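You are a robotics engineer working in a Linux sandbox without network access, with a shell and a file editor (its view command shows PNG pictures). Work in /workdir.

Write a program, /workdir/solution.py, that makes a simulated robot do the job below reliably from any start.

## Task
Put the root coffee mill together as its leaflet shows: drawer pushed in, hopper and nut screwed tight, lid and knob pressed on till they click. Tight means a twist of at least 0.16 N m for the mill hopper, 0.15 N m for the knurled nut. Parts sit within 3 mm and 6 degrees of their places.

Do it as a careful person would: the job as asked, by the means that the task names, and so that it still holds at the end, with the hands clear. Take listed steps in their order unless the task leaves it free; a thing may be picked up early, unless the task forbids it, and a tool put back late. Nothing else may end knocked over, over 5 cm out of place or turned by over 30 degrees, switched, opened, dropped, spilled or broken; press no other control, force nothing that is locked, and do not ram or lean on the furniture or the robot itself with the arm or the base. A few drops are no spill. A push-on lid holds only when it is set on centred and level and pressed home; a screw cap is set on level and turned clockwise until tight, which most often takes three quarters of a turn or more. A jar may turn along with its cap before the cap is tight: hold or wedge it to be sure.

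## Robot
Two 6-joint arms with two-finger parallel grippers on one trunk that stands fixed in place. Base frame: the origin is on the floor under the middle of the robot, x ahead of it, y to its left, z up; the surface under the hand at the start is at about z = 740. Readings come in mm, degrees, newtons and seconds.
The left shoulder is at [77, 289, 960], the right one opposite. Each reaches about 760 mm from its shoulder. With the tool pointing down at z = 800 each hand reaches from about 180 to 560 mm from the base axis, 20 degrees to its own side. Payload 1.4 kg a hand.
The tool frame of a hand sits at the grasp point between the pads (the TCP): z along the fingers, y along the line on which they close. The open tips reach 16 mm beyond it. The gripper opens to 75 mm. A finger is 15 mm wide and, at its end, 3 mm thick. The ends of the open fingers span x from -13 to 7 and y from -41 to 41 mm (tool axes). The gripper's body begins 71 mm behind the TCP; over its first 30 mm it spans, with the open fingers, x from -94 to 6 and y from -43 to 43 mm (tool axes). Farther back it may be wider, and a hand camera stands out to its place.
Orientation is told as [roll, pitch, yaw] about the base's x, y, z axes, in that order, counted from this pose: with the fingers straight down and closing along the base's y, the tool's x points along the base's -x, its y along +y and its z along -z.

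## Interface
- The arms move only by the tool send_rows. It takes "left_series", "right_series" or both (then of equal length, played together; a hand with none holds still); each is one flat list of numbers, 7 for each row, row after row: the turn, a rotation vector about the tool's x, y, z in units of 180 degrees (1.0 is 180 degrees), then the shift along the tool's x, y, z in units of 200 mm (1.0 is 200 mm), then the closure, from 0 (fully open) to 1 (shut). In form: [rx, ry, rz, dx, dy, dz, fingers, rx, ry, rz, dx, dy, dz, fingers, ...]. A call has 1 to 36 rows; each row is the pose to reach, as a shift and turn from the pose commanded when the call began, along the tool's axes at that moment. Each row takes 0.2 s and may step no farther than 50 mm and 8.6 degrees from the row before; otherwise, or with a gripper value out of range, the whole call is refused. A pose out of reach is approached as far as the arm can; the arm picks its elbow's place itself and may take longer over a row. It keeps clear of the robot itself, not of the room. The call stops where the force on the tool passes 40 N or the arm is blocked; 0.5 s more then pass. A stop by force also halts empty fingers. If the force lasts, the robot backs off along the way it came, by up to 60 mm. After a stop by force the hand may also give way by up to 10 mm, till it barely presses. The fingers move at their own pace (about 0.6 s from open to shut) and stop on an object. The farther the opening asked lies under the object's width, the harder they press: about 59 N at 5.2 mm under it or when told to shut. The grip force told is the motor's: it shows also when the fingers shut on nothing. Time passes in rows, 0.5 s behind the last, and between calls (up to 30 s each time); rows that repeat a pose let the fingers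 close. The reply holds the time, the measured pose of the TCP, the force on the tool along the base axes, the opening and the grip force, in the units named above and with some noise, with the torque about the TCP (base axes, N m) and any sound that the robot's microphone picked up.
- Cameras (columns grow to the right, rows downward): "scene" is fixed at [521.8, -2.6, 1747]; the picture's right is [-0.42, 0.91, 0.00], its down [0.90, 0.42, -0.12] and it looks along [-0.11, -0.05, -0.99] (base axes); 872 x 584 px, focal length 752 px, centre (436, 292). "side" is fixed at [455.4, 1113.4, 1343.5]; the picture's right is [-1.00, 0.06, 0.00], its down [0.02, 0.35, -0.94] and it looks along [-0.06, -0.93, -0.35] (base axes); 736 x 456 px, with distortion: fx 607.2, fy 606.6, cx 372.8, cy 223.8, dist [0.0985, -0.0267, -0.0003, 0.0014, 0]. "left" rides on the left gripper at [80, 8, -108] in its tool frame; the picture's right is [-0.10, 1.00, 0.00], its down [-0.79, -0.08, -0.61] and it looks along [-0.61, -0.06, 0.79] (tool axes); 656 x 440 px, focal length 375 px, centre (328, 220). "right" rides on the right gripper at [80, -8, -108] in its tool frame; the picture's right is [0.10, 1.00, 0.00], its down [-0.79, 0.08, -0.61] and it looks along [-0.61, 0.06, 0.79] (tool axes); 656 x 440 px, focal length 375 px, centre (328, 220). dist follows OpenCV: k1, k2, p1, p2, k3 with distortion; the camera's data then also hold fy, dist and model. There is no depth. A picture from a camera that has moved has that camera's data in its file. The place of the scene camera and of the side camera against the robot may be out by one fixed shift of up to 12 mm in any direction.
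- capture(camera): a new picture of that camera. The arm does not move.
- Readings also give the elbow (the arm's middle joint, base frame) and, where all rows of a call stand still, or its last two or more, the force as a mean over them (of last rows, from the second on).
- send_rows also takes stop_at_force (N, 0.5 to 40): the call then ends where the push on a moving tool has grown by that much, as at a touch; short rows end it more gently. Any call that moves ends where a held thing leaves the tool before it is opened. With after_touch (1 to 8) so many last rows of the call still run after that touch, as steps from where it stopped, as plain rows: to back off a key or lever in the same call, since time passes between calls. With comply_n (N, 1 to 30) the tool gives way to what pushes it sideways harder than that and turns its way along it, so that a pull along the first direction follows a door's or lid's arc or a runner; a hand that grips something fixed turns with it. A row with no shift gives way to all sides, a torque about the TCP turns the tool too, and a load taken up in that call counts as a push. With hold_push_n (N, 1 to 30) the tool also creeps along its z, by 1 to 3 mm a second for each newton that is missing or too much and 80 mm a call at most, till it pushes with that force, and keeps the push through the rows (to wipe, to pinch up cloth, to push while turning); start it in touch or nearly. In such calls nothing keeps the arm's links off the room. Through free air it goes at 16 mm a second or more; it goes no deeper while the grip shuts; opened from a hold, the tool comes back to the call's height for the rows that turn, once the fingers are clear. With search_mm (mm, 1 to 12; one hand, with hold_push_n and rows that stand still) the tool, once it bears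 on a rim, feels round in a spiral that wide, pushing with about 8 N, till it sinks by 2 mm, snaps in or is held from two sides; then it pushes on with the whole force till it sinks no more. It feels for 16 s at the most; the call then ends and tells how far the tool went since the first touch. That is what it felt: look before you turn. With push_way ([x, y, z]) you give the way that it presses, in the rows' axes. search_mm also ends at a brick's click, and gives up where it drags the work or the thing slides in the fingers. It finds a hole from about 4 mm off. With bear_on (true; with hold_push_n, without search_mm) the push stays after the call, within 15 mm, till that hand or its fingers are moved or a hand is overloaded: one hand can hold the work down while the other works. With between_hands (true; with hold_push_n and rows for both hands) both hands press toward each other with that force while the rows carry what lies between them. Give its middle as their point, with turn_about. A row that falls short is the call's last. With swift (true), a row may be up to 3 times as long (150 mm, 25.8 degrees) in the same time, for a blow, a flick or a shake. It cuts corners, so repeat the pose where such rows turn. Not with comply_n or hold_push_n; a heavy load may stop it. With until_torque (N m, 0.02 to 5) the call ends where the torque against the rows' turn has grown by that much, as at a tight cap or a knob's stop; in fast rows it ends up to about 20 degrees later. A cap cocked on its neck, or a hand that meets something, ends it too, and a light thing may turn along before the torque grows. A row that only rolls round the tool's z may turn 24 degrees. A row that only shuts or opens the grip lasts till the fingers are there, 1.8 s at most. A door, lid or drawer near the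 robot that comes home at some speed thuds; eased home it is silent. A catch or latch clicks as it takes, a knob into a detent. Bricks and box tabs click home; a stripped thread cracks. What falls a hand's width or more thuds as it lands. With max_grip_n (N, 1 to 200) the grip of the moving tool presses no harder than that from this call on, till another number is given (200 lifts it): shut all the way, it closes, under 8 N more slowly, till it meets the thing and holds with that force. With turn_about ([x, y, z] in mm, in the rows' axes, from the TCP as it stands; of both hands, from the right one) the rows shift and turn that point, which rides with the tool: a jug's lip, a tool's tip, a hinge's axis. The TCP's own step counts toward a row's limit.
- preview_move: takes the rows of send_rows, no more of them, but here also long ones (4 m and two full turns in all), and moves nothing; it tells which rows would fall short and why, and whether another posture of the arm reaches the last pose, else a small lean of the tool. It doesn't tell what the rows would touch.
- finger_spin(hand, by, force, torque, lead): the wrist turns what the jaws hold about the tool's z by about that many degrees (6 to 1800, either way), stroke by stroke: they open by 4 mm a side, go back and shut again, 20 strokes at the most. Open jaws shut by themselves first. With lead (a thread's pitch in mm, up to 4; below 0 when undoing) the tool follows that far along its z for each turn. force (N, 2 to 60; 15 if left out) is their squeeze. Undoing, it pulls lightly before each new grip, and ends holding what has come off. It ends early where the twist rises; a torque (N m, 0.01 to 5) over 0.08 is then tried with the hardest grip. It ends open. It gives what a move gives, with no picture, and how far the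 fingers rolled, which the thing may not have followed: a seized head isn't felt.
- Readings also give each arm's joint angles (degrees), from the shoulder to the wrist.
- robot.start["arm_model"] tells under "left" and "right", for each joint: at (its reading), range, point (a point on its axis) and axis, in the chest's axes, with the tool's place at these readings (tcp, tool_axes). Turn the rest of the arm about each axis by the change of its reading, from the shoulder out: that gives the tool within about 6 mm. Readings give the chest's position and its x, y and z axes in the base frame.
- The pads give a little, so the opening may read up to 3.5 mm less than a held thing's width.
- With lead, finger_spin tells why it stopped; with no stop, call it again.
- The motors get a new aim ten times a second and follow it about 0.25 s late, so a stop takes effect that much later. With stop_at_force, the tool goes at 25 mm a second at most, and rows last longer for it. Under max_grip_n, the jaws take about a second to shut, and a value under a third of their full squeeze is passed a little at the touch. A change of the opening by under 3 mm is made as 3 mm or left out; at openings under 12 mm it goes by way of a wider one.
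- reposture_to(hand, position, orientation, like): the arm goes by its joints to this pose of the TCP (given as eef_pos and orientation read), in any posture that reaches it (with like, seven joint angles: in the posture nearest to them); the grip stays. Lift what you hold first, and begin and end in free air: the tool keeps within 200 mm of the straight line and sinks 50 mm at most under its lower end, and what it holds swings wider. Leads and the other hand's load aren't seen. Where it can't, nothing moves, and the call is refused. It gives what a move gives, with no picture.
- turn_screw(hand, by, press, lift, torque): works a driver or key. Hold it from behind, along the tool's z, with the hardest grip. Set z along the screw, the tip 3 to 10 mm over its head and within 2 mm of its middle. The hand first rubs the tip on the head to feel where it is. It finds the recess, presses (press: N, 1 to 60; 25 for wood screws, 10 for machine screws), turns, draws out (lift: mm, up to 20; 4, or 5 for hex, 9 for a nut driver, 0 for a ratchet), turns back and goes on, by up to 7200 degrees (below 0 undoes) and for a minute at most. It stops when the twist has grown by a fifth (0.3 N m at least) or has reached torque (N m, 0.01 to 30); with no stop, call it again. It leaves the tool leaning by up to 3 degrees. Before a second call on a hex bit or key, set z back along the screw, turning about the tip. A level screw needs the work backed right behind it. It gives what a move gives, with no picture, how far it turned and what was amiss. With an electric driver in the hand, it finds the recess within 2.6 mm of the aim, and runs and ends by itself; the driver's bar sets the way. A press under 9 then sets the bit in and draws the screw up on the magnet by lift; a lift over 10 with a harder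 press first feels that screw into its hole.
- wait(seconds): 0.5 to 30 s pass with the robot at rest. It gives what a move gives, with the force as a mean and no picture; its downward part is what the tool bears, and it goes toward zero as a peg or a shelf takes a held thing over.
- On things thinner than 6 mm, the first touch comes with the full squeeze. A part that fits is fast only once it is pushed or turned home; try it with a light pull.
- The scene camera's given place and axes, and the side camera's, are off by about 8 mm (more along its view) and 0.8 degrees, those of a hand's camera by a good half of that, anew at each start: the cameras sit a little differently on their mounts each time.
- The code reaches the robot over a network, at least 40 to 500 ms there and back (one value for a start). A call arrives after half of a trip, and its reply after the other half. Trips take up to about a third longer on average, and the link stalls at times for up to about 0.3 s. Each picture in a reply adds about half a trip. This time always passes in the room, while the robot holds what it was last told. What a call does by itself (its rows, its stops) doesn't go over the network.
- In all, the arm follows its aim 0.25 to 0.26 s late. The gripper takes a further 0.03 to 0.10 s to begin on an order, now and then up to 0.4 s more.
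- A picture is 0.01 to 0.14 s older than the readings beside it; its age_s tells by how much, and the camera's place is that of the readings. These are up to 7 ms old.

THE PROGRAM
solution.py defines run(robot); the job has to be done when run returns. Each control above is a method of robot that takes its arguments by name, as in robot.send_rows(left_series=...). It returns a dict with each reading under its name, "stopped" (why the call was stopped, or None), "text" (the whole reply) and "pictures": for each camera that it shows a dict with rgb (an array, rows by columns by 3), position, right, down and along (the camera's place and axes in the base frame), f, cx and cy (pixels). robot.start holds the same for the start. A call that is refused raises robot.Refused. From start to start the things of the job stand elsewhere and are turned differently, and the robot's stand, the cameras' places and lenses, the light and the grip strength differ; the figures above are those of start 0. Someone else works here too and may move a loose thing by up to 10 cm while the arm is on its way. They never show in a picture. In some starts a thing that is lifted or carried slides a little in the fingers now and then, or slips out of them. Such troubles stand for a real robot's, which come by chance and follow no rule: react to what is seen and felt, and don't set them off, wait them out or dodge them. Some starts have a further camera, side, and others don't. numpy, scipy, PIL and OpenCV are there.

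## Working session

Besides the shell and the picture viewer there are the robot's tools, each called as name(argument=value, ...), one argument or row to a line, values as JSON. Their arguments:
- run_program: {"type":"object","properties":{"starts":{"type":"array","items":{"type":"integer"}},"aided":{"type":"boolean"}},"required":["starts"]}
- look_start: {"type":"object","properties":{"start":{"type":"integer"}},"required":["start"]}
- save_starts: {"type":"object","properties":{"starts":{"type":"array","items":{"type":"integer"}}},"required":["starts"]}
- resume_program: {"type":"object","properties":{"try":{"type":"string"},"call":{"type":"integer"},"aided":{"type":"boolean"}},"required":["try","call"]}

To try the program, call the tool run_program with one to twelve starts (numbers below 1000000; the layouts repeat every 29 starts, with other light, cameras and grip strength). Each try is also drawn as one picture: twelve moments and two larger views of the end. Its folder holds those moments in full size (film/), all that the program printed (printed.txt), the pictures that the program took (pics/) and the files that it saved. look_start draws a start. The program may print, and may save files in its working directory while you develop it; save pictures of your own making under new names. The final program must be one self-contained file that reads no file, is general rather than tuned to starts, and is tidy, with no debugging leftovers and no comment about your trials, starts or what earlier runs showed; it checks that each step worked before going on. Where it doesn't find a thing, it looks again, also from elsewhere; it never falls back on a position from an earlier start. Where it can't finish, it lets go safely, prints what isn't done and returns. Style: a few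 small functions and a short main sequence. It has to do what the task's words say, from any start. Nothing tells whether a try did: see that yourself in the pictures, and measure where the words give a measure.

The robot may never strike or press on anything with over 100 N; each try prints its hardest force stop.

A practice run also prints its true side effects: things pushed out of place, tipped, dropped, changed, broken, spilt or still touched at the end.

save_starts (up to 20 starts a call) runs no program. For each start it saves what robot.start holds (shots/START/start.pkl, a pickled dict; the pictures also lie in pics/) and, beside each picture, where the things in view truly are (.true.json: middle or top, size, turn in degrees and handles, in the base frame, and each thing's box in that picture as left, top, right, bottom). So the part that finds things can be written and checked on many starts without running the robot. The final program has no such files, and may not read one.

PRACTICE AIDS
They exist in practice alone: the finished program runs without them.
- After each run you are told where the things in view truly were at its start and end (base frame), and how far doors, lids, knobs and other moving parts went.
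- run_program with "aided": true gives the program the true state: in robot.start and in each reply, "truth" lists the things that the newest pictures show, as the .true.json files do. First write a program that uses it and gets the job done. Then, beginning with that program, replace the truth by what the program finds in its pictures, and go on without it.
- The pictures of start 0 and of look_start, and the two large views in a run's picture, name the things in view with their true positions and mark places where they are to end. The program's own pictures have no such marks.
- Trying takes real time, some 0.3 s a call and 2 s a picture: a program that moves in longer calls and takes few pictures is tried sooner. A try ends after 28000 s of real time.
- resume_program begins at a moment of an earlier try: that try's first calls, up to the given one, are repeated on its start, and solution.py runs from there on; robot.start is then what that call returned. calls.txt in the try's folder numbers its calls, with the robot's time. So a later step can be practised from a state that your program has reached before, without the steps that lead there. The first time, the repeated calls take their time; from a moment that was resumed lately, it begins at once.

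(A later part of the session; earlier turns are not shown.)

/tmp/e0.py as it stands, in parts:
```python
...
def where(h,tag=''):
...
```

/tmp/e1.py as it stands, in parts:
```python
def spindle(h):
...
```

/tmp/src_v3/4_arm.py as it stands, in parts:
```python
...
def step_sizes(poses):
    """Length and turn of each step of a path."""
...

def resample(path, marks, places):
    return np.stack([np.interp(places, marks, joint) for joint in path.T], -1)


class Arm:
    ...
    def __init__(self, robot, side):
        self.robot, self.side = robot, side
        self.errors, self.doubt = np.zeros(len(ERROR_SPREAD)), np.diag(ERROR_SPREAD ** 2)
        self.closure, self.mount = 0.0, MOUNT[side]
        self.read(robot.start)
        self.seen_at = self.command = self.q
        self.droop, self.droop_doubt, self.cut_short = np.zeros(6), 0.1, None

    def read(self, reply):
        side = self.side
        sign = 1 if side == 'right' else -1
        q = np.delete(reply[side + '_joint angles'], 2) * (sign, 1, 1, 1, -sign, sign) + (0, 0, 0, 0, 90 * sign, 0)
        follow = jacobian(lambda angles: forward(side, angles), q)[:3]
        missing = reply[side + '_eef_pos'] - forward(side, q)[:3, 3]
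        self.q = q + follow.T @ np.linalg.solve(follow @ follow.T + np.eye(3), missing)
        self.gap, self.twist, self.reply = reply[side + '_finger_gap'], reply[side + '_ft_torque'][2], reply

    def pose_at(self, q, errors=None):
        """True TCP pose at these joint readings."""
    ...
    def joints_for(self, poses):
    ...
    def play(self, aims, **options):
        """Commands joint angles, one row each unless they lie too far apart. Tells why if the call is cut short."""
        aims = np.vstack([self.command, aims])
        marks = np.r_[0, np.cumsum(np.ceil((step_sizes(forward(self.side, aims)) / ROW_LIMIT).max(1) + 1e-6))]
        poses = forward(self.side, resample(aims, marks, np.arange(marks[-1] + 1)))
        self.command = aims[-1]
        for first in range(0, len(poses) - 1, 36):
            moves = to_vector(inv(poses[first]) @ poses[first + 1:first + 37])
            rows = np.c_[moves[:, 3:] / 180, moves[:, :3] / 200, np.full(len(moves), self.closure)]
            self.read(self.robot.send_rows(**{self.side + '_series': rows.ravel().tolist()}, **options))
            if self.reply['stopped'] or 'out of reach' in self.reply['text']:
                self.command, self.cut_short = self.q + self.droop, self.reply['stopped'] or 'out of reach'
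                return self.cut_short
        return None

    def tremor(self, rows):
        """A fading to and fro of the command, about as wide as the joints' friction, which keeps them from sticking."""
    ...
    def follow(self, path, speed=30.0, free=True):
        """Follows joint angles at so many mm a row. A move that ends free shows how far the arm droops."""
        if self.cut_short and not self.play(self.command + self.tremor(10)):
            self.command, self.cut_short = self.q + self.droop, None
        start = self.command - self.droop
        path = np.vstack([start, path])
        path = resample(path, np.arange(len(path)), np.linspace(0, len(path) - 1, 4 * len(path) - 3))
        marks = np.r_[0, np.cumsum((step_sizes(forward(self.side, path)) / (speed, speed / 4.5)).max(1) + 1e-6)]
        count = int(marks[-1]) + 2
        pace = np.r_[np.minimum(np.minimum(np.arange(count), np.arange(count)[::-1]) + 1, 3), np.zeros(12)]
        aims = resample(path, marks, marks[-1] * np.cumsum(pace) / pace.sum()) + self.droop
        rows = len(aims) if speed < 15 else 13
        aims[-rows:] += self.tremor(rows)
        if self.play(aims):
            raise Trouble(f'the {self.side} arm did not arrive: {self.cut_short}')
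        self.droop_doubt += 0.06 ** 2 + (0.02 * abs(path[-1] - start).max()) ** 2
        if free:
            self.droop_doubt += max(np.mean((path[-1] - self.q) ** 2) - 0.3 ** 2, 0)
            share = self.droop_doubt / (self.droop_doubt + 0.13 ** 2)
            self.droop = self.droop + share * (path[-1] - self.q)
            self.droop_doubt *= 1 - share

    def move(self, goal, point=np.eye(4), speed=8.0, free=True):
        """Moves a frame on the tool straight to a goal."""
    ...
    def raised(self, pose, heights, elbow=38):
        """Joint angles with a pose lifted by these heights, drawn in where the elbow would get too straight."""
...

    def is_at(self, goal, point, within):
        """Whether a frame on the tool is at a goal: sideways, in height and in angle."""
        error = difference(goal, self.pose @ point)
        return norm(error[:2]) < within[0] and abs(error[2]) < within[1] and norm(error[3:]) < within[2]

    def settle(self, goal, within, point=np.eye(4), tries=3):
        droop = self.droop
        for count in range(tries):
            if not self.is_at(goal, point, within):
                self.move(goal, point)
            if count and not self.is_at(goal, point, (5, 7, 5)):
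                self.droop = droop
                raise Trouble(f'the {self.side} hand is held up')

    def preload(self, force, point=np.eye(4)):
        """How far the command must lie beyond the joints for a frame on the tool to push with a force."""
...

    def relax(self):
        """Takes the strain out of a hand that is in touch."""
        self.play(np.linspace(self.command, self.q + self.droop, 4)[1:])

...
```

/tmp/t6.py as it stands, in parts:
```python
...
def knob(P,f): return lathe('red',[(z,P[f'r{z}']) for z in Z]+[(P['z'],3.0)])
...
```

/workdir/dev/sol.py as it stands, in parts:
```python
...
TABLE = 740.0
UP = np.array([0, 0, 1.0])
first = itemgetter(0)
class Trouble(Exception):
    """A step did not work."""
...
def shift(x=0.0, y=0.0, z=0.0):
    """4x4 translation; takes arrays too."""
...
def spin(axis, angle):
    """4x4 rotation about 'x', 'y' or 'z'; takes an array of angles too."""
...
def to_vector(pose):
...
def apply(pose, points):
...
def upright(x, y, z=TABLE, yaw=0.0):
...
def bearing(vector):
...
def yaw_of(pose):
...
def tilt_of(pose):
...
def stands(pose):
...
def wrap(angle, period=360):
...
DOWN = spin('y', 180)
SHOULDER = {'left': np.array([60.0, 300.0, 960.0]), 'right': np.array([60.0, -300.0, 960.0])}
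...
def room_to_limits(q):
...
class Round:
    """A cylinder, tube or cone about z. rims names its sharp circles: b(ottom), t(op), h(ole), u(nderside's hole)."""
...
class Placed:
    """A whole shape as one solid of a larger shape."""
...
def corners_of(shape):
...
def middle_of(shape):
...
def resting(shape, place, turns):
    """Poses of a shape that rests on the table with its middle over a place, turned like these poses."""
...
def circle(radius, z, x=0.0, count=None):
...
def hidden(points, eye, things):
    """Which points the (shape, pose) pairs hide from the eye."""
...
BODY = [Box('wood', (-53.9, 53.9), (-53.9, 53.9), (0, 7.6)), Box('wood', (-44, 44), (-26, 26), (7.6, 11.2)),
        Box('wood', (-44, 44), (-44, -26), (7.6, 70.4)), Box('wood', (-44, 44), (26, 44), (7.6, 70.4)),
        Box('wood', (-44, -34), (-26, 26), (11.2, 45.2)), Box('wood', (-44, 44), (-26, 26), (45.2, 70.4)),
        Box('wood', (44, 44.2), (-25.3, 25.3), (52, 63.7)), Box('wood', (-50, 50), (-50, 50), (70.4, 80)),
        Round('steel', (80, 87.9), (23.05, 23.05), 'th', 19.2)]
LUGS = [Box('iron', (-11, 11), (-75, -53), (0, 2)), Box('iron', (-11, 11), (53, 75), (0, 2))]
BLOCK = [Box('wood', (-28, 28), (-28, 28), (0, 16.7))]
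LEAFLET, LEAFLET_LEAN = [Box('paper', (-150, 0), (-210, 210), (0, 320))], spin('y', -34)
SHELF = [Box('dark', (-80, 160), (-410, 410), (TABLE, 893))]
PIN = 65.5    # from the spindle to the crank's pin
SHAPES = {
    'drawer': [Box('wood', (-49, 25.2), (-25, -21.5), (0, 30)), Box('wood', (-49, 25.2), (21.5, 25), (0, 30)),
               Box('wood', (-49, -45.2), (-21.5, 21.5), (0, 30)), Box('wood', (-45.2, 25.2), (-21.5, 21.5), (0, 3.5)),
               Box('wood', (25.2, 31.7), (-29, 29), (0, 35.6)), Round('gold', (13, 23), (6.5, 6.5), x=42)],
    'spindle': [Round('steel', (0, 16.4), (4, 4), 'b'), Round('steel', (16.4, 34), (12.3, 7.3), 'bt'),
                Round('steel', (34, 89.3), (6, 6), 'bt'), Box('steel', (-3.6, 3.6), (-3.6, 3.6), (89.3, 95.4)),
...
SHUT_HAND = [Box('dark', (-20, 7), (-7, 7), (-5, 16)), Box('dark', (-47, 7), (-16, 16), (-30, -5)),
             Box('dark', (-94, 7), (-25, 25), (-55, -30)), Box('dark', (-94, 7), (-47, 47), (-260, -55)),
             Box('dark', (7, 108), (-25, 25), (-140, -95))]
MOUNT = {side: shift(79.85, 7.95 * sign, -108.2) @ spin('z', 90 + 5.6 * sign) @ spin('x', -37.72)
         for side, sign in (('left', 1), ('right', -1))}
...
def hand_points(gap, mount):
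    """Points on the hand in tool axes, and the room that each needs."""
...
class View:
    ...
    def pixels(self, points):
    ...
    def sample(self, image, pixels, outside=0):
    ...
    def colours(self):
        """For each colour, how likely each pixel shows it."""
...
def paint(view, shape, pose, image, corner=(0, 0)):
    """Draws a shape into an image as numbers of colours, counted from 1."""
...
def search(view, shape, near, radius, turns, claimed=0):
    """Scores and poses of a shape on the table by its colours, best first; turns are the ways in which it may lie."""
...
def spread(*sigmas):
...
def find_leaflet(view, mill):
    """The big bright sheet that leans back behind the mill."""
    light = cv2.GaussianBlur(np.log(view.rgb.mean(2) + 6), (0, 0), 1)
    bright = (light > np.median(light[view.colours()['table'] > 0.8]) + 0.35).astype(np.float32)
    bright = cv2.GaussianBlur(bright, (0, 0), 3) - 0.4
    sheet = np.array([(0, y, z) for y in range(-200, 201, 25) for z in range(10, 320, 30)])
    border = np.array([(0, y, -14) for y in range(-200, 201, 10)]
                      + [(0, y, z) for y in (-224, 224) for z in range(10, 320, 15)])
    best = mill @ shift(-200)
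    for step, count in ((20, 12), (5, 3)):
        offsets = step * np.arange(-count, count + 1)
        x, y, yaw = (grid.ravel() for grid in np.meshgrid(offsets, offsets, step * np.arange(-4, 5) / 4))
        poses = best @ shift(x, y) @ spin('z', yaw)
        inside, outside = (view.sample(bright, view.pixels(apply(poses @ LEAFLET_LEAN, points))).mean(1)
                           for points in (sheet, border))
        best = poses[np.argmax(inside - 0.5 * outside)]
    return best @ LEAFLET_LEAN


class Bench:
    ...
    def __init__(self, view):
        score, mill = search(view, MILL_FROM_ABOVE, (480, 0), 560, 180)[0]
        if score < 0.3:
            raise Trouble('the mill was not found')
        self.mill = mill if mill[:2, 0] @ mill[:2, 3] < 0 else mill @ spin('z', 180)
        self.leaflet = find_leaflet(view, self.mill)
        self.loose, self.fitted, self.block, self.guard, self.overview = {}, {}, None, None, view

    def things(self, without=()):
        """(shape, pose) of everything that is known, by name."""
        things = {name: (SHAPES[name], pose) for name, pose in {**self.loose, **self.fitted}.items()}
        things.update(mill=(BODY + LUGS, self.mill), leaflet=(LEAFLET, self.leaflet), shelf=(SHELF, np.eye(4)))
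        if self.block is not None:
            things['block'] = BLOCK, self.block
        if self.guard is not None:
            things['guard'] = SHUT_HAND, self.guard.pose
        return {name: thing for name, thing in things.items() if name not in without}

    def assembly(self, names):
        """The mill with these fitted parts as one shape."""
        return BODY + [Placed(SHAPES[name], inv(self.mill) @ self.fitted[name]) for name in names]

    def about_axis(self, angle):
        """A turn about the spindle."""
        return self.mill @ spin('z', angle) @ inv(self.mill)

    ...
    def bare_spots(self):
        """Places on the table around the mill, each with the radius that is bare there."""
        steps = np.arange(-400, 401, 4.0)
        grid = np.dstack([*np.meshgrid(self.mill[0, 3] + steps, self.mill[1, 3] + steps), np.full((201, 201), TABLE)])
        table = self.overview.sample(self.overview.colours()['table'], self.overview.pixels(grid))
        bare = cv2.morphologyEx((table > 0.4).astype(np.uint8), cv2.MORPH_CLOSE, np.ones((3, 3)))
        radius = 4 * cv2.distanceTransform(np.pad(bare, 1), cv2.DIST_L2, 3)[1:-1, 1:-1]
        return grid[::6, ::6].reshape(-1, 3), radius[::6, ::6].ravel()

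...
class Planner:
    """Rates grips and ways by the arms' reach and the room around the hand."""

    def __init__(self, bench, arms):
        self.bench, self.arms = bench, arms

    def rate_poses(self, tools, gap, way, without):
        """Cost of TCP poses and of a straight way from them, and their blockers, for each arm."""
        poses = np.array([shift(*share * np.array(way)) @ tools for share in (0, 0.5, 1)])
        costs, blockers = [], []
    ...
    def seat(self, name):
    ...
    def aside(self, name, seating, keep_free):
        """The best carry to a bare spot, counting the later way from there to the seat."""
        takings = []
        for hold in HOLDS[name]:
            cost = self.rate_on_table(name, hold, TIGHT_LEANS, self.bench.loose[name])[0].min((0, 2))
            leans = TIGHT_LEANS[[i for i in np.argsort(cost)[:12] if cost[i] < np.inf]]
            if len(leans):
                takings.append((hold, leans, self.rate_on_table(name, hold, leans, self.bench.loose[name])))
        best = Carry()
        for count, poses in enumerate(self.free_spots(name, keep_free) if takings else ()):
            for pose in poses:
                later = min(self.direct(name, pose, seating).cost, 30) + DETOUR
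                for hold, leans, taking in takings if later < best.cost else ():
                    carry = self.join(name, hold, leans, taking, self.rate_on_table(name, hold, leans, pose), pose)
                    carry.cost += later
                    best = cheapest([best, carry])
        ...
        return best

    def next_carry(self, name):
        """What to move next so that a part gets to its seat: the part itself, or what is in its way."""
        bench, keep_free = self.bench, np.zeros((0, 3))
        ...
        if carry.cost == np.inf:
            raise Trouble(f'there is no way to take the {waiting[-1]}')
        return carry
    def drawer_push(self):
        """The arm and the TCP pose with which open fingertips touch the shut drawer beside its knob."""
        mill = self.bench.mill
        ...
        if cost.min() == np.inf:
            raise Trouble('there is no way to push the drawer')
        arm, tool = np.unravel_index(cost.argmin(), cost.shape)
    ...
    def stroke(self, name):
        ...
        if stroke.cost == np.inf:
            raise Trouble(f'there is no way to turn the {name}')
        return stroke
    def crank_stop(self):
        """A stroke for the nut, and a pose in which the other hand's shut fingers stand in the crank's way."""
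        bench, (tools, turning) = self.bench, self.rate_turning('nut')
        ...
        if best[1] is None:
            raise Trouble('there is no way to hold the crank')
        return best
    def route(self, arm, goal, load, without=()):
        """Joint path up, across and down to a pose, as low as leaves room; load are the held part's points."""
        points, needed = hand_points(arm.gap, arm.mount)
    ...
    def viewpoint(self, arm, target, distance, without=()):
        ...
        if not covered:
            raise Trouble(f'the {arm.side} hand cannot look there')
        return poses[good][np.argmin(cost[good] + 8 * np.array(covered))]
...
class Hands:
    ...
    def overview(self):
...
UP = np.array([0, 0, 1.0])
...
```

```bash
cd /workdir; cp -r src /tmp/src_v3b; python3 - <<'EOF'
import re
p='src/4_arm.py'; s=open(p).read()
s=s.replace('''def resample(path, marks, places):''','''def sag(q):
    """The part of the joints' droop that changes with the posture."""
    return np.sin(np.radians([0, q[1], 0, q[1:4].sum(), 0, 0])) * (0, -0.66, 0, -0.5, 0, 0)


def resample(path, marks, places):''')
s=s.replace("self.closure, self.mount = 0.0, MOUNT[side]","self.closure, self.mount, self.clicks = 0.0, MOUNT[side], 0")
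s=s.replace("""reply[side + '_ft_torque'][2], reply
""","""reply[side + '_ft_torque'][2], reply
        self.clicks += any(sound in str(reply.get('heard')) for sound in ('snap', 'click'))
""")
s=s.replace("""        for first in range(0, len(poses) - 1, 36):
            moves = to_vector(inv(poses[first]) @ poses[first + 1:first + 37])""","""        for begin in range(0, len(poses) - 1, 36):
            moves = to_vector(inv(poses[begin]) @ poses[begin + 1:begin + 37])""")
s=s.replace("""        path = np.vstack([start, path])
""","""        self.droop = self.droop + sag(path[-1]) - sag(start)
        path = np.vstack([start, path])
""")
s=s.replace("""        self.droop_doubt += 0.06 ** 2 + (0.02 * abs(path[-1] - start).max()) ** 2
        if free:
            self.droop_doubt += max(np.mean((path[-1] - self.q) ** 2) - 0.3 ** 2, 0)
            share = self.droop_doubt / (self.droop_doubt + 0.13 ** 2)""","""        self.droop_doubt += 0.03 ** 2 + (0.005 * abs(path[-1] - start).max()) ** 2
        if free:
            self.droop_doubt += 0.3 * max(np.mean((path[-1] - self.q) ** 2) - 0.3 ** 2, 0)
            share = self.droop_doubt / (self.droop_doubt + 0.3 ** 2)""")
s=s.replace("""    def settle(self, goal, within, point=np.eye(4), tries=3):
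        droop = self.droop
        for count in range(tries):
            if not self.is_at(goal, point, within):
                self.move(goal, point)
            if count and not self.is_at(goal, point, (5, 7, 5)):
                self.droop = droop
                raise Trouble(f'the {self.side} hand is held up')
""","""    def settle(self, goal, within):
        droop = self.droop
        for _ in range(4):
            if not self.is_at(goal, within):
                self.move(goal)
        if not self.is_at(goal, (8, 12, 6)):
            self.droop = droop
            raise Trouble(f'the {self.side} hand is held up')
""")
s=s.replace("def is_at(self, goal, point, within):","def is_at(self, goal, within, point=np.eye(4)):")
s=s.replace("""    def relax(self):""","""    def lean(self, force, point):
        \"\"\"Pushes with a frame on the tool, trembling so that it does not stick.\"\"\"
        if self.play(self.q + self.droop + self.preload(force, point) + self.tremor(12)):
            raise Trouble(f'the {self.side} arm was stopped: {self.cut_short}')

    def relax(self):""")
open(p,'w').write(s)
EOF
cat > src/5_bench.py <<'EOF'


# ---------------------------------------------------------------- what is where

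KEYED = ('drawer', 'crank')    # the other parts are round
PERIOD = {'drawer': 360, 'crank': 360, 'spindle': 90}    # the spindle stands in a square block
MILL_FROM_ABOVE = BODY[:1] + LUGS + BODY[1:]
SPINDLE_IN_BLOCK = BLOCK + [Round('steel', (30, 105), (5, 4))]
# How parts can come to lie, as (roll, dip).
STANCES = {'drawer': [(0, 0), (90, 0), (180, 0), (-90, 0), (0, -90)], 'crank': [(0, 0), (90, 0), (180, 13), (-90, 0)],
           'spindle': [(0, 0), (0, 95), (0, 78)], 'spacer': [(0, 0), (0, 45), (0, 90)]}
# Where the parts belong, in the mill's frame.
HOMES = {'drawer': shift(19, 0, 11.2), 'spindle': shift(z=64.2), 'burr': shift(z=80), 'hopper': shift(z=80),
         'lid': shift(z=125), 'spacer': shift(z=142.7), 'crank': upright(0, 0, 152.8, 90), 'nut': shift(z=161),
         'knob': shift(0, PIN, 160.5)}


def yaws(period=360, step=15):
    return spin('z', np.arange(0, period or 1, step))


def stances(name):
    """All ways in which a part can lie on the table."""
    turns = []
    for roll, dip in STANCES.get(name, [(0, dip) for dip in range(0, 181, 30)]):
        count = 18 if name in KEYED or name == 'spindle' and dip else max(1, round(14 * np.sin(np.radians(dip))))
        turns.append(yaws(360, 360 / count) @ spin('x', roll) @ spin('y', dip))
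    return np.concatenate(turns)


def tumbling(name, pose, place, turn):
    """Freedom of a part that may tip over on the table, in its own axes."""
    follow = np.eye(6)
    follow[:3] = np.c_[pose[:3, :3].T, -np.radians(np.cross(np.eye(3), middle_of(SHAPES[name]))).T]
    return follow @ spread(place, place, place / 3, turn, turn, turn if name in KEYED else 0.01) @ follow.T


def on_table(name, pose, place, turn):
    """Freedom of a part on the table."""
    if stands(pose):
        return spread(place, place, 0.2, 0.1, 0.1, turn if name in PERIOD else 0.01)
    return tumbling(name, pose, place, turn)


def find_mill(views):
    """Its drawer side is the one toward the robot."""
    for view in views:
        for score, mill in search(view, MILL_FROM_ABOVE, (480, 0), 560, yaws(180))[:1]:
            if score > 0.3:
                return mill if mill[:2, 0] @ mill[:2, 3] < 0 else mill @ spin('z', 180)
    raise Trouble('the mill was not found')


def find_leaflet(view, mill):
    """The big bright sheet that leans back behind the mill."""
    light = cv2.GaussianBlur(np.log(view.rgb.mean(2) + 6), (0, 0), 1)
    bright = (light > np.median(light[view.colours()['table'] > 0.8]) + 0.35).astype(np.float32)
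    bright = cv2.GaussianBlur(bright, (0, 0), 3) - 0.4
    sheet = np.array([(0, y, z) for y in range(-200, 201, 25) for z in range(10, 320, 30)])
    border = np.array([(0, y, -14) for y in range(-200, 201, 10)]
                      + [(0, y, z) for y in (-224, 224) for z in range(10, 320, 15)])
    best = mill @ shift(-200)
    for step, count in ((20, 12), (5, 3)):
        offsets = step * np.arange(-count, count + 1)
        x, y, yaw = (grid.ravel() for grid in np.meshgrid(offsets, offsets, step * np.arange(-4, 5) / 4))
        poses = best @ shift(x, y) @ spin('z', yaw)
        inside, outside = (view.sample(bright, view.pixels(apply(poses @ LEAFLET_LEAN, points))).mean(1)
                           for points in (sheet, border))
        best = poses[np.argmax(inside - 0.5 * outside)]
    return best @ LEAFLET_LEAN


class Bench:
    """Poses of the mill, of its parts and of what stands around them. Doubtful parts have to be sought."""

    def __init__(self, overview, mill):
        self.overview, self.mill, self.leaflet = overview, mill, find_leaflet(overview, mill)
        self.loose, self.fitted, self.doubtful, self.block, self.guard = {}, {}, set(), None, None

    def put(self, name, pose):
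        """Notes a part on the table; a standing spindle is in its block."""
        self.loose[name] = upright(*pose[:2, 3], yaw=yaw_of(pose)) if stands(pose) else pose
        if name == 'spindle' and stands(pose):
            self.block, self.loose[name] = self.loose[name], self.loose[name] @ shift(z=2)
        self.doubtful.discard(name)

    def home(self, name):
        """Where a part belongs now: the crank follows the spindle's square, and the knob the crank's pin."""
        home = self.mill @ HOMES[name]
        if name == 'crank':
            return upright(*home[:3, 3], yaw_of(self.fitted['spindle']))
        if name == 'knob':
            return upright(*apply(self.fitted['crank'], [(PIN, 0, 22)])[0, :2], home[2, 3])
        return home

    def things(self, without=()):
        """(shape, pose) of everything that is known, by name."""
        things = {name: (SHAPES[name], pose) for name, pose in {**self.loose, **self.fitted}.items()}
        things.update(mill=(BODY + LUGS, self.mill), leaflet=(LEAFLET, self.leaflet), shelf=(SHELF, np.eye(4)))
        if self.block is not None:
            things['block'] = BLOCK, self.block
        if self.guard is not None:
            things['guard'] = SHUT_HAND, self.guard.pose
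        return {name: thing for name, thing in things.items() if name not in without}

    def assembly(self, names):
        """The mill with these fitted parts as one shape."""
        return BODY + [Placed(SHAPES[name], inv(self.mill) @ self.fitted[name]) for name in names]

    def about_axis(self, angle):
        """A turn about the spindle."""
        return self.mill @ spin('z', angle) @ inv(self.mill)

    def distances(self, points, without=()):
        """Each thing's name with how far the points are from it, up to 30 mm."""
        flat = points.reshape(-1, 3)
        for name, (shape, pose) in self.things(without).items():
            corners = apply(pose, corners_of(shape))
            near = np.flatnonzero(flat[:, 2] < corners[:, 2].max() + 30)
            near = near[((flat[near] > corners.min(0) - 30) & (flat[near] < corners.max(0) + 30)).all(1)]
            local, distance = apply(inv(pose), flat[near]), np.full(len(flat), 30.0)
            distance[near] = np.min([distance[near]] + [solid.distance(local) for solid in shape], 0)
            yield name, distance.reshape(points.shape[:-1])

    def room(self, poses, hand, without=()):
        """Spare room between the hand at these TCP poses and each thing; the fingertips may touch the table."""
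        (local, needed), points = hand, apply(poses, hand[0])
        room = {name: (distance - needed).min(-1) for name, distance in self.distances(points, without)}
        return {**room, 'table': (points[..., 2] - TABLE - needed)[..., local[:, 2] < 0].min(-1)}

    def bare_spots(self):
        """Places on the table around the mill, each with the radius that is bare there."""
        steps = np.arange(-400, 401, 4.0)
        grid = np.dstack([*np.meshgrid(self.mill[0, 3] + steps, self.mill[1, 3] + steps), np.full((201, 201), TABLE)])
        table = self.overview.sample(self.overview.colours()['table'], self.overview.pixels(grid))
        bare = cv2.morphologyEx((table > 0.4).astype(np.uint8), cv2.MORPH_CLOSE, np.ones((3, 3)))
        radius = 4 * cv2.distanceTransform(np.pad(bare, 1), cv2.DIST_L2, 3)[1:-1, 1:-1]
        return grid[::6, ::6].reshape(-1, 3), radius[::6, ::6].ravel()

    def claimed(self, view, without=()):
        """The pixels of the things whose place is sure."""
        image = np.zeros_like(view.blind)
        for shape, pose in self.things([*without, *self.doubtful, 'shelf', 'leaflet']).values():
            paint(view, shape, pose, image)
        return image

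    def survey(self, view, names):
        """Looks for these parts standing on the table; the likeliest finds claim their pixels first."""
        self.doubtful.update(names)
        claimed = self.claimed(view, ['block'] * ('spindle' in names))
        shapes = {name: SPINDLE_IN_BLOCK if name == 'spindle' else SHAPES[name] for name in names}
        finds = [(score, name, pose) for name, shape in shapes.items()
                 for score, pose in search(view, shape, self.mill[:2, 3], 440, yaws(PERIOD.get(name)), claimed)]
        for score, name, pose in sorted(finds, key=first, reverse=True):
            drawn = np.zeros_like(claimed)
            paint(view, shapes[name], pose, drawn)
            if score > 0.45 and name in self.doubtful and (claimed[drawn > 0] > 0).mean() < 0.4:
                claimed |= drawn
                self.put(name, pose)

    def sightings(self, view, name, near, radius):
        """Poses in which a view may show a doubtful part, however it lies."""
        found = search(view, SHAPES[name], near, radius, stances(name), self.claimed(view))
        return [pose for score, pose in found[:2] if score > 0.3]
EOF
cat > src/6_plan.py <<'EOF'


# ---------------------------------------------------------------- choosing grips and ways

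# Leans of the hand as (pitch about its closing line, tilt of that line).
LEANS = np.array([(pitch, 0) for pitch in np.arange(-30, 61, 7.5)])
TIGHT_LEANS = np.array([(pitch, tilt) for pitch in np.arange(-35, 63, 2.5) for tilt in (-12, 0, 12)])
TIPPINGS = np.array([spin('x', roll) @ spin('y', dip) for roll in range(-45, 46, 15) for dip in range(-95, 96, 5)])
CAPS, FIRST_STROKE = ('hopper', 'nut'), 45
DRAWER_GRIP_STOP = shift(29, 0, 1.8)    # this far from its home the fingers have to let the drawer go
ARRIVAL = {'spindle': 100, 'knob': 194}    # heights at which parts arrive over their homes, if not over the spindle
OVER_SPINDLE = 184
FINGERTIP = shift(-8, 0, 13)
IN_THE_WAY, DETOUR = 8.0, 2.5


@dataclass(frozen=True)
class Hold:
    """Where the fingertips take a part: height over its base, width there, place along its x, and headings."""
    tip: float
    width: float
    x: float = 0.0
    headings: tuple = (0,)
    fits: bool = True    # whether the part can be fitted with this hold, or only moved

    @property
    def opening(self):
        return min(self.width + 14, 75)

    def tools(self, leans):
        """TCP poses in the part's frame, for each lean toward each heading."""
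        pitch, tilt = np.repeat(leans, len(self.headings), 0).T
        tip = self.tip + self.opening / 2 * abs(np.sin(np.radians(tilt)))
        corner = np.where(pitch < -10, -8.5, 6), 0, np.where(pitch < -10, 13.5, 16)
        ahead = np.where(pitch < -10, -3, 5 - pitch / 9)
        return (shift(self.x, 0, tip) @ spin('z', np.tile(self.headings, len(leans))) @ spin('x', tilt) @ shift(-ahead)
                @ spin('y', -pitch) @ DOWN @ inv(shift(*corner)))


HOLDS = {'drawer': [Hold(10, 58, 28.7, (0, 180)), Hold(25.5, 6, 28.7, (90, 270)), Hold(18, 4, -47, (90, 270), False),
                    Hold(16, 50, -33, (0, 180), False)],
         'spindle': [Hold(55, 12)], 'burr': [Hold(7, 38)], 'hopper': [Hold(22, 58), Hold(35, 58, fits=False)],
         'lid': [Hold(10.5, 26)], 'spacer': [Hold(1.5, 22)], 'nut': [Hold(3.5, 25)], 'knob': [Hold(11, 24)],
         'crank': [Hold(1, 20, 0, (0, 180)), Hold(9.5, 6, 65.5, (90, 270), False)]}
WAISTS = {'drawer': slice(4), 'spindle': slice(2, 3), 'crank': slice(4, 5)}    # solids to take when they lie


def grips(name, pose, leans):
    """Holds with their TCP poses in the part's frame. A part that lies is taken across its level axes."""
    if stands(pose):
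        return [(hold, hold.tools(leans)) for hold in HOLDS[name]]
    found, waist = [], SHAPES[name][WAISTS.get(name, slice(None))]
    for axis in (1, 2):
        frame = inv(pose) @ upright(*apply(pose, [middle_of(waist)])[0, :2], yaw=bearing(pose[:3, axis]) - 90)
        _, across, up = apply(inv(frame), corners_of(waist)).T
        if abs(pose[2, axis]) < 0.35 and np.ptp(corners_of(SHAPES[name])[:, axis]) < 62:
            headings = range(0, 360, 15 if name not in KEYED and tilt_of(pose) > 165 else 180)
            hold = Hold(max(up.mean() - 6, up.max() - 25, 1.5), np.ptp(across), 0, tuple(headings), name == 'spindle')
            found.append((hold, frame @ hold.tools(leans[leans[:, 1] == 0])))
    return found


def twins(name, step=15):
    """The turns that leave a standing part as it was."""
    return yaws(None if name in KEYED else 360, step)


@dataclass
class Carry:
    """A way to take a part and put it down: the TCP pose in the part's frame, and the part's goal."""
    cost: float = np.inf
    name: str = ''
    arm: Arm = None
    hold: Hold = None
    tool: np.ndarray = None
    goal: np.ndarray = None

    @property
    def fits(self):
        return self.goal[2, 3] > TABLE + 12 and stands(self.goal)


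@dataclass
class Stroke:
    """A way to turn a cap: the TCP pose in the frame of its home where a stroke begins, and the angle."""
    cost: float
    arm: Arm
    tool: np.ndarray
    angle: float


def cheapest(options):
    return min(options, key=lambda option: option.cost, default=Carry())


class Planner:
    """Rates grips and ways by the arms' reach and the room around the hand."""

    def __init__(self, bench, arms):
        self.bench, self.arms = bench, arms

    def nearest_arm(self, place):
        return min(self.arms, key=lambda arm: norm(place[:2] - SHOULDER[arm.side][:2]))

    def rate(self, arm, poses, gap, way, without):
        """Cost of TCP poses and of a straight way from them."""
        poses = np.array([shift(*share * np.array(way)) @ poses for share in np.linspace(0, 1, int(norm(way) / 45) + 2)])
        q = arm.joints_for(poses)
        reach, q = room_to_limits(q).min(0), q[0]
        cost = ((q[..., 4] / 70) ** 2 + (q[..., 5] / 110) ** 2 + 4 * np.maximum(1 - reach / 24, 0) ** 2
                + np.maximum(80 - q[..., 2], 0) / 40 + np.where(reach < 3, np.inf, 0))
        for thing, room in self.bench.room(poses[:, reach >= 3], hand_points(gap, arm.mount), without).items():
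            room = room.min(0)
            cramped = 2 * np.maximum(1 - room / 8, 0) ** 2
            if thing in self.bench.loose and thing != 'spindle':
                cost[reach >= 3] += np.where(room < 0, IN_THE_WAY, cramped)
            else:
                cost[reach >= 3] += np.where(room < -3, np.inf, cramped * ((room < 0) | (thing not in self.bench.fitted)))
        return cost

    def rate_held(self, name, arm, hold, poses, way=(0, 0, 3)):
        """Cost of holding a part with the TCP at these poses; a steep hand sees and works best."""
        pitch, tilt = np.degrees(np.arcsin(np.clip([-poses[..., 2, 0], poses[..., 2, 1]], -1, 1)))
        return self.rate(arm, poses, hold.opening, way, [name]) + (pitch / 35) ** 2 + (pitch < -1) + (tilt / 24) ** 2

    def seats(self, name):
        """Poses in which a part can be fitted, and the way to where it arrives."""
        home = self.bench.home(name)
        if name == 'drawer':
            return (home @ DRAWER_GRIP_STOP)[None], 60 * home[:3, 0]
        way = (ARRIVAL.get(name, OVER_SPINDLE) + TABLE - home[2, 3]) * UP
        return home @ (yaws(360, 90) if name == 'crank' else twins(name)), way

    def rate_seating(self, name, arm, hold, tools):
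        """For each grip, the cost of its best seat and that seat. A cap is turned at once."""
        seats, way = self.seats(name)
        cost = self.rate_held(name, arm, hold, seats @ tools[:, None], way)
        cost = np.mean([np.roll(cost, turn, 1) for turn in range(FIRST_STROKE // 15 + 1 if name in CAPS else 1)], 0)
        return cost.min(1), seats[cost.argmin(1)]

    def seatings(self, name):
        """For each arm and hold that can fit a standing part: the TCP poses in its frame, and their costs."""
        options = [(arm, hold, hold.tools(LEANS)) for arm in self.arms for hold in HOLDS[name] if hold.fits]
        return [(*option, self.rate_seating(name, *option)[0]) for option in options]

    def takings(self, name, leans, step=15):
        """For each arm and hold, the TCP poses in the part's frame that can take it, and their costs."""
        pose = self.bench.loose[name]
        turns = twins(name, step) if stands(pose) else np.eye(4)[None]
        way = (22 if name == 'spindle' and stands(pose) else 3) * UP
        for hold, tools in grips(name, pose, leans):
            for arm in self.arms:
                cost = self.rate_held(name, arm, hold, pose @ turns @ tools[:, None], way)
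                order = np.argsort(cost.min(1))[:np.isfinite(cost.min(1)).sum()]
                if len(order):
                    yield arm, hold, (turns[cost.argmin(1)] @ tools)[order], cost.min(1)[order]

    def direct(self, name):
        """The best carry from the table to the seat."""
        best = Carry()
        for arm, hold, tools, taking in self.takings(name, LEANS):
            if hold.fits:
                seating, seats = self.rate_seating(name, arm, hold, tools)
                k = np.argmin(taking + seating)
                best = cheapest([best, Carry(taking[k] + seating[k], name, arm, hold, tools[k], seats[k])])
        return best

    def free_spots(self, name, keep_free):
        """Bare places on the table for a part, the handiest first."""
        bench, shape = self.bench, SHAPES[name]
        size = norm(corners_of(shape) - middle_of(shape), axis=1).max()
        spots, bare = bench.bare_spots()
        around = spots[:, None] + circle(size, 5, count=8)[:, :3]
        room = np.min([distance.min(1) for _, distance in bench.distances(around, [name])], 0)
        free = norm(spots[:, None, :2] - keep_free[:, :2], axis=2).min(1, initial=1e3)
        spots = spots[(bare > size + 8) & (room > 16) & (free > size + 15)]
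        reach = np.min([norm(spots[:, :2] - SHOULDER[arm.side][:2], axis=1) for arm in self.arms], 0)
        order = np.argsort(abs(reach - 380) + 0.5 * norm(spots - bench.loose[name][:3, 3], axis=1))
        return spots[order[::len(order) // 50 + 1]]

    def rate_later(self, name, poses, seatings):
        """Cost of the way to the seat from where a part would stand, turned in each of the yaws."""
        costs = [self.rate_held(name, arm, hold, poses @ tools[cost < 30, None], 3 * UP) + cost[cost < 30, None]
                 for arm, hold, tools, cost in seatings]
        return np.vstack(costs).min(0 if name in KEYED else None, initial=30)

    def rate_lying(self, poses):
        """A guess of the work that is left with a part put down like this: it is best taken leaning toward its foot."""
        hands = shift(*np.moveaxis(poses[..., :3, 3], -1, 0)) @ spin('z', bearing(poses[..., :2, 2])) @ spin('y', 30) @ DOWN
        reach = np.max([room_to_limits(arm.joints_for(hands)) for arm in self.arms], 0)
        return np.where(stands(poses), 0, 8 + np.clip(6 - reach / 5, 0, 10)) + tilt_of(poses) / 5

    def tipped(self, name, tools):
        """For each grip, the turns in which the hand can put a part down: as it lies, and most nearly upright."""
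        pose = self.bench.loose[name]
        if stands(pose):
            return np.tile(np.eye(4), (len(tools), 1, 1, 1))
        level = spin('z', 90 - bearing((pose @ tools)[:, :2, 1])) @ pose
        turns = TIPPINGS @ level[:, None]
        pitch = np.degrees(np.arctan2(-(turns @ tools[:, None])[..., 2, 0], -(turns @ tools[:, None])[..., 2, 2]))
        roll = np.degrees(np.arcsin(abs(TIPPINGS[:, 2, 1])))
        best = [(tilt_of(turns) + roll / 2 + 999 * ((pitch < low) | (pitch > high))).argmin(1)
                for low, high in ((-36, 60), (-26, 46), (-16, 36))] * (name != 'spindle')
        return np.stack([level] + [turns[np.arange(len(tools)), k] for k in best], 1)

    def aside(self, name, keep_free):
        """The best carry to a bare spot, counting the later way from there to the seat."""
        shape, lies, best = SHAPES[name], not stands(self.bench.loose[name]), Carry()
        takings = [(arm, hold, tools[keep], cost[keep], self.tipped(name, tools[keep]))
                   for arm, hold, tools, cost in self.takings(name, TIGHT_LEANS, 5)
                   for keep in [slice(None, None, len(tools) // 16 + 1) if lies else slice(12)]]
        seatings = [] if lies else self.seatings(name)
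        for count, spot in enumerate(self.free_spots(name, keep_free) if takings else ()):
            later = 0 if lies else self.rate_later(name, resting(shape, spot, yaws()), seatings)
            for arm, hold, tools, taking, turns in takings:
                goals = resting(shape, spot, yaws() @ turns[:, :, None])
                cost = (taking[:, None, None] + self.rate_held(name, arm, hold, goals @ tools[:, None, None])
                        + DETOUR + later + lies * self.rate_lying(goals))
                k = np.unravel_index(cost.argmin(), cost.shape)
                best = cheapest([best, Carry(cost[k], name, arm, hold, tools[k[0]], goals[k])])
            if count > 10 and best.cost < count:
                break
        return best

    def blockers(self, carry):
        """The loose parts in the way of a carry, and the points near the table that it needs free."""
        bench, hand = self.bench, hand_points(carry.hold.opening, carry.arm.mount)
        way = self.seats(carry.name)[1] if carry.fits else 3 * UP
        poses = np.array([bench.loose[carry.name], carry.goal, shift(*way / 2) @ carry.goal, shift(*way) @ carry.goal])
        room, points = bench.room(poses @ carry.tool, hand), np.vstack(apply(poses @ carry.tool, hand[0]))
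        return {thing for thing in bench.loose if room[thing].min() < 0}, points[points[:, 2] < TABLE + 60]

    def next_carry(self, name):
        """What to move next so that a part gets to its seat: the part itself, or what is in its way."""
        bench, carry, waiting = self.bench, self.direct(name), [name]
        keep_free = apply(bench.mill, [(x, y, 12) for x in range(55, 170, 10) for y in range(-30, 31, 10)])
        keep_free = keep_free if name == 'drawer' else keep_free[:0]
        in_front = {thing for thing, room in bench.distances(keep_free) if thing in bench.loose and (room < 8).any()}
        ideal = min(cost.min() for *_, cost in self.seatings(name))
        if carry.cost > ideal + 5 and not (name == 'spindle' and stands(bench.loose[name])):
            carry = cheapest([carry, self.aside(name, keep_free)])
        while carry.cost < np.inf:
            blockers, points = self.blockers(carry)
            blockers = (blockers | (in_front if carry.fits else set())) - {'spindle', *waiting}
            if not blockers:
                return carry
            waiting.append(min(blockers))
            keep_free = np.vstack([keep_free, points])
            carry = self.aside(waiting[-1], keep_free)
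        raise Trouble(f'there is no way to take the {waiting[-1]}')

    def regrip(self, name):
        """The best way to take hold of a part again that sits on the mill."""
        pose = self.bench.fitted[name]
        goals, hold = upright(*pose[:3, 3], yaw_of(pose)) @ twins(name), HOLDS[name][0]
        tools, options = hold.tools(LEANS), []
        for arm in self.arms:
            cost = self.rate_held(name, arm, hold, goals @ tools[:, None], 25 * UP)
            tool, goal = np.unravel_index(cost.argmin(), cost.shape)
            options.append(Carry(cost.min(), name, arm, hold, tools[tool], goals[goal]))
        if cheapest(options).cost == np.inf:
            raise Trouble(f'there is no way to take the {name} again')
        return cheapest(options)

    def drawer_push(self):
        """The arm and the TCP pose with which open fingertips touch the shut drawer beside its knob."""
        mill = self.bench.mill
        pitch, turn = (grid.ravel() for grid in np.meshgrid(range(30, 61, 5), (0, -15, 15)))
        tools = mill @ upright(50.5, 0, 30, 180 + turn) @ spin('y', -pitch) @ DOWN @ inv(FINGERTIP)
        cost = np.array([self.rate(arm, tools, 30, 32 * mill[:3, 0], ['drawer']) + abs(turn) / 5 for arm in self.arms])
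        if cost.min() == np.inf:
            raise Trouble('there is no way to push the drawer')
        arm, tool = np.unravel_index(cost.argmin(), cost.shape)
        return self.arms[arm], tools[tool]

    def rate_turning(self, name):
        """TCP poses in the frame of a cap's home by lean and heading, and their cost for each arm."""
        hold = HOLDS[name][0]
        tools = yaws() @ hold.tools(LEANS[LEANS[:, 0] >= 0])[:, None]
        poses = self.bench.home(name) @ tools
        return tools, np.array([self.rate_held(name, arm, hold, poses, 20 * UP) for arm in self.arms])

    def widest_stroke(self, tools, cost):
        steps = np.arange(2, 9)
        along = np.array([np.roll(cost, step, -1) for step in range(steps[-1] + 1)])
        total = np.array([(along[:step + 1].mean(0) + along[:step + 1].max(0)) / 2 + 30 / step for step in steps])
        step, arm, lean, heading = np.unravel_index(total.argmin(), total.shape)
        return Stroke(total.min(), self.arms[arm], tools[lean, heading], 15 * steps[step])

    def stroke(self, name):
        stroke = self.widest_stroke(*self.rate_turning(name))
        if stroke.cost == np.inf:
            raise Trouble(f'there is no way to turn the {name}')
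        return stroke

    def crank_stop(self):
        """A stroke for the nut, and a pose in which the other hand's shut fingers stand in the crank's way."""
        bench, (tools, turning) = self.bench, self.rate_turning('nut')
        place, turn, pitch = (grid.ravel() for grid in np.meshgrid(range(0, 360, 12), (-25, 0, 25), (60, 72, 84)))
        places = upright(*bench.fitted['crank'][:3, 3], yaw_of(bench.fitted['crank']) + place)
        stops = [places @ upright(60, aside, 13, 180 + turn) @ spin('y', -pitch) @ DOWN for aside in (10, -20)]
        costs = np.array([self.rate(arm, stops[0], 0, 30 * UP, ['crank']) + abs(turn) / 15 for arm in self.arms])
        costs[:, abs(wrap(place + 9)) < 30] = np.inf
        points = apply(bench.home('nut') @ tools, hand_points(HOLDS['nut'][0].opening, self.arms[0].mount)[0])
        best = Stroke(np.inf, None, None, 0), None
        for other, stop in np.argwhere(costs < 7):
            local = np.vstack([apply(inv(poses[stop]), points.reshape(-1, 3)) for poses in stops])
            room = np.min([solid.distance(local) for solid in SHUT_HAND], 0).reshape(2, *points.shape[:3]).min((0, 3))
            cost = turning + costs[other, stop] + np.where(room < 12, np.inf, 4 * np.maximum(1 - room / 30, 0))
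            cost[other] = np.inf
            best = min(best, (self.widest_stroke(tools, cost), stops[0][stop]), key=lambda option: option[0].cost)
        if best[1] is None:
            raise Trouble('there is no way to hold the crank')
        return best

    def handy_crank_direction(self):
        """The direction of the crank, from the leaflet's, in which the knob is best pressed on."""
        angles, hold = np.arange(-180, 180, 15), HOLDS['knob'][0]
        seats = self.bench.about_axis(angles) @ self.bench.mill @ HOMES['knob']
        poses = seats[:, None, None] @ yaws()[:, None] @ hold.tools(LEANS)
        cost = np.min([self.rate_held('knob', arm, hold, poses, 34 * UP).min((1, 2)) for arm in self.arms], 0)
        return angles[np.argmin(cost + abs(angles) / 120)]

    def route(self, arm, goal, load):
        """Joint path up, across and down to a pose, as low as leaves room; load are the held part's points."""
        points, needed = hand_points(arm.gap, arm.mount)
        hand = np.vstack([points, load]), np.r_[needed, np.ones(len(load))]
        ends, best = (arm.pose, goal), (-np.inf, None)
        for level in max(end[2, 3] for end in ends) + np.arange(0, 281, 20):
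            up, down = (arm.raised(end, np.linspace(0, level - end[2, 3], 6)) for end in ends)
            path = np.vstack([up[1:-1], np.linspace(up[-1], down[-1], 30), down[-2::-1]])
            poses = arm.pose_at(np.vstack([arm.q, path]))
            room = np.min([*self.bench.room(poses, hand).values(), apply(poses, hand[0])[..., 2].min(1) - TABLE - 30], 0)
            gone = np.r_[0, np.cumsum(step_sizes(poses) @ (1, 2))]
            wanted = np.minimum(np.minimum(room[0] + 0.12 * gone, room[-1] + 0.12 * (gone[-1] - gone)), 18)
            best = max(best, ((room - wanted).min(), path), key=first)
            if best[0] > -2:
                break
        return best[1]

    def viewpoint(self, arm, target, distance, without=(), side=0):
        """The steepest pose from which the hand camera has a free view of a point, turned by about side."""
        heading = bearing(target - SHOULDER[arm.side])
        turn, pitch, far = (grid.ravel() for grid in np.meshgrid(range(-60, 61, 15), range(-20, 60, 5), (1, 1.3, 1.6)))
        poses = spin('z', heading + turn) @ spin('y', -pitch) @ DOWN
        aimed = apply(poses @ arm.mount, far[:, None, None] * distance * np.array([0, -0.2, 1]))[:, 0]
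        poses = shift(*(target - aimed).T) @ poses
        room = np.min(list(self.bench.room(poses, hand_points(arm.gap, arm.mount)).values()), 0)
        q = arm.joints_for(poses)
        good = (room > 22) & (room_to_limits(q) > 5) & (poses[:, 2, 3] > TABLE + 70)
        cost = abs(pitch) / 30 + abs(turn - side) / 30 + 2 * far + np.maximum(50 - q[:, 2], 0) / 15
        around = target + circle(15, 0, count=8)[:, :3]
        covered = [hidden(around, eye, self.bench.things(without).values()).mean()
                   for eye in (poses[good] @ arm.mount)[:, :3, 3]]
        if not covered:
            raise Trouble(f'the {arm.side} hand cannot look there')
        return poses[good][np.argmin(cost[good] + 8 * np.array(covered))]
EOF
```

```text
(no output)
```

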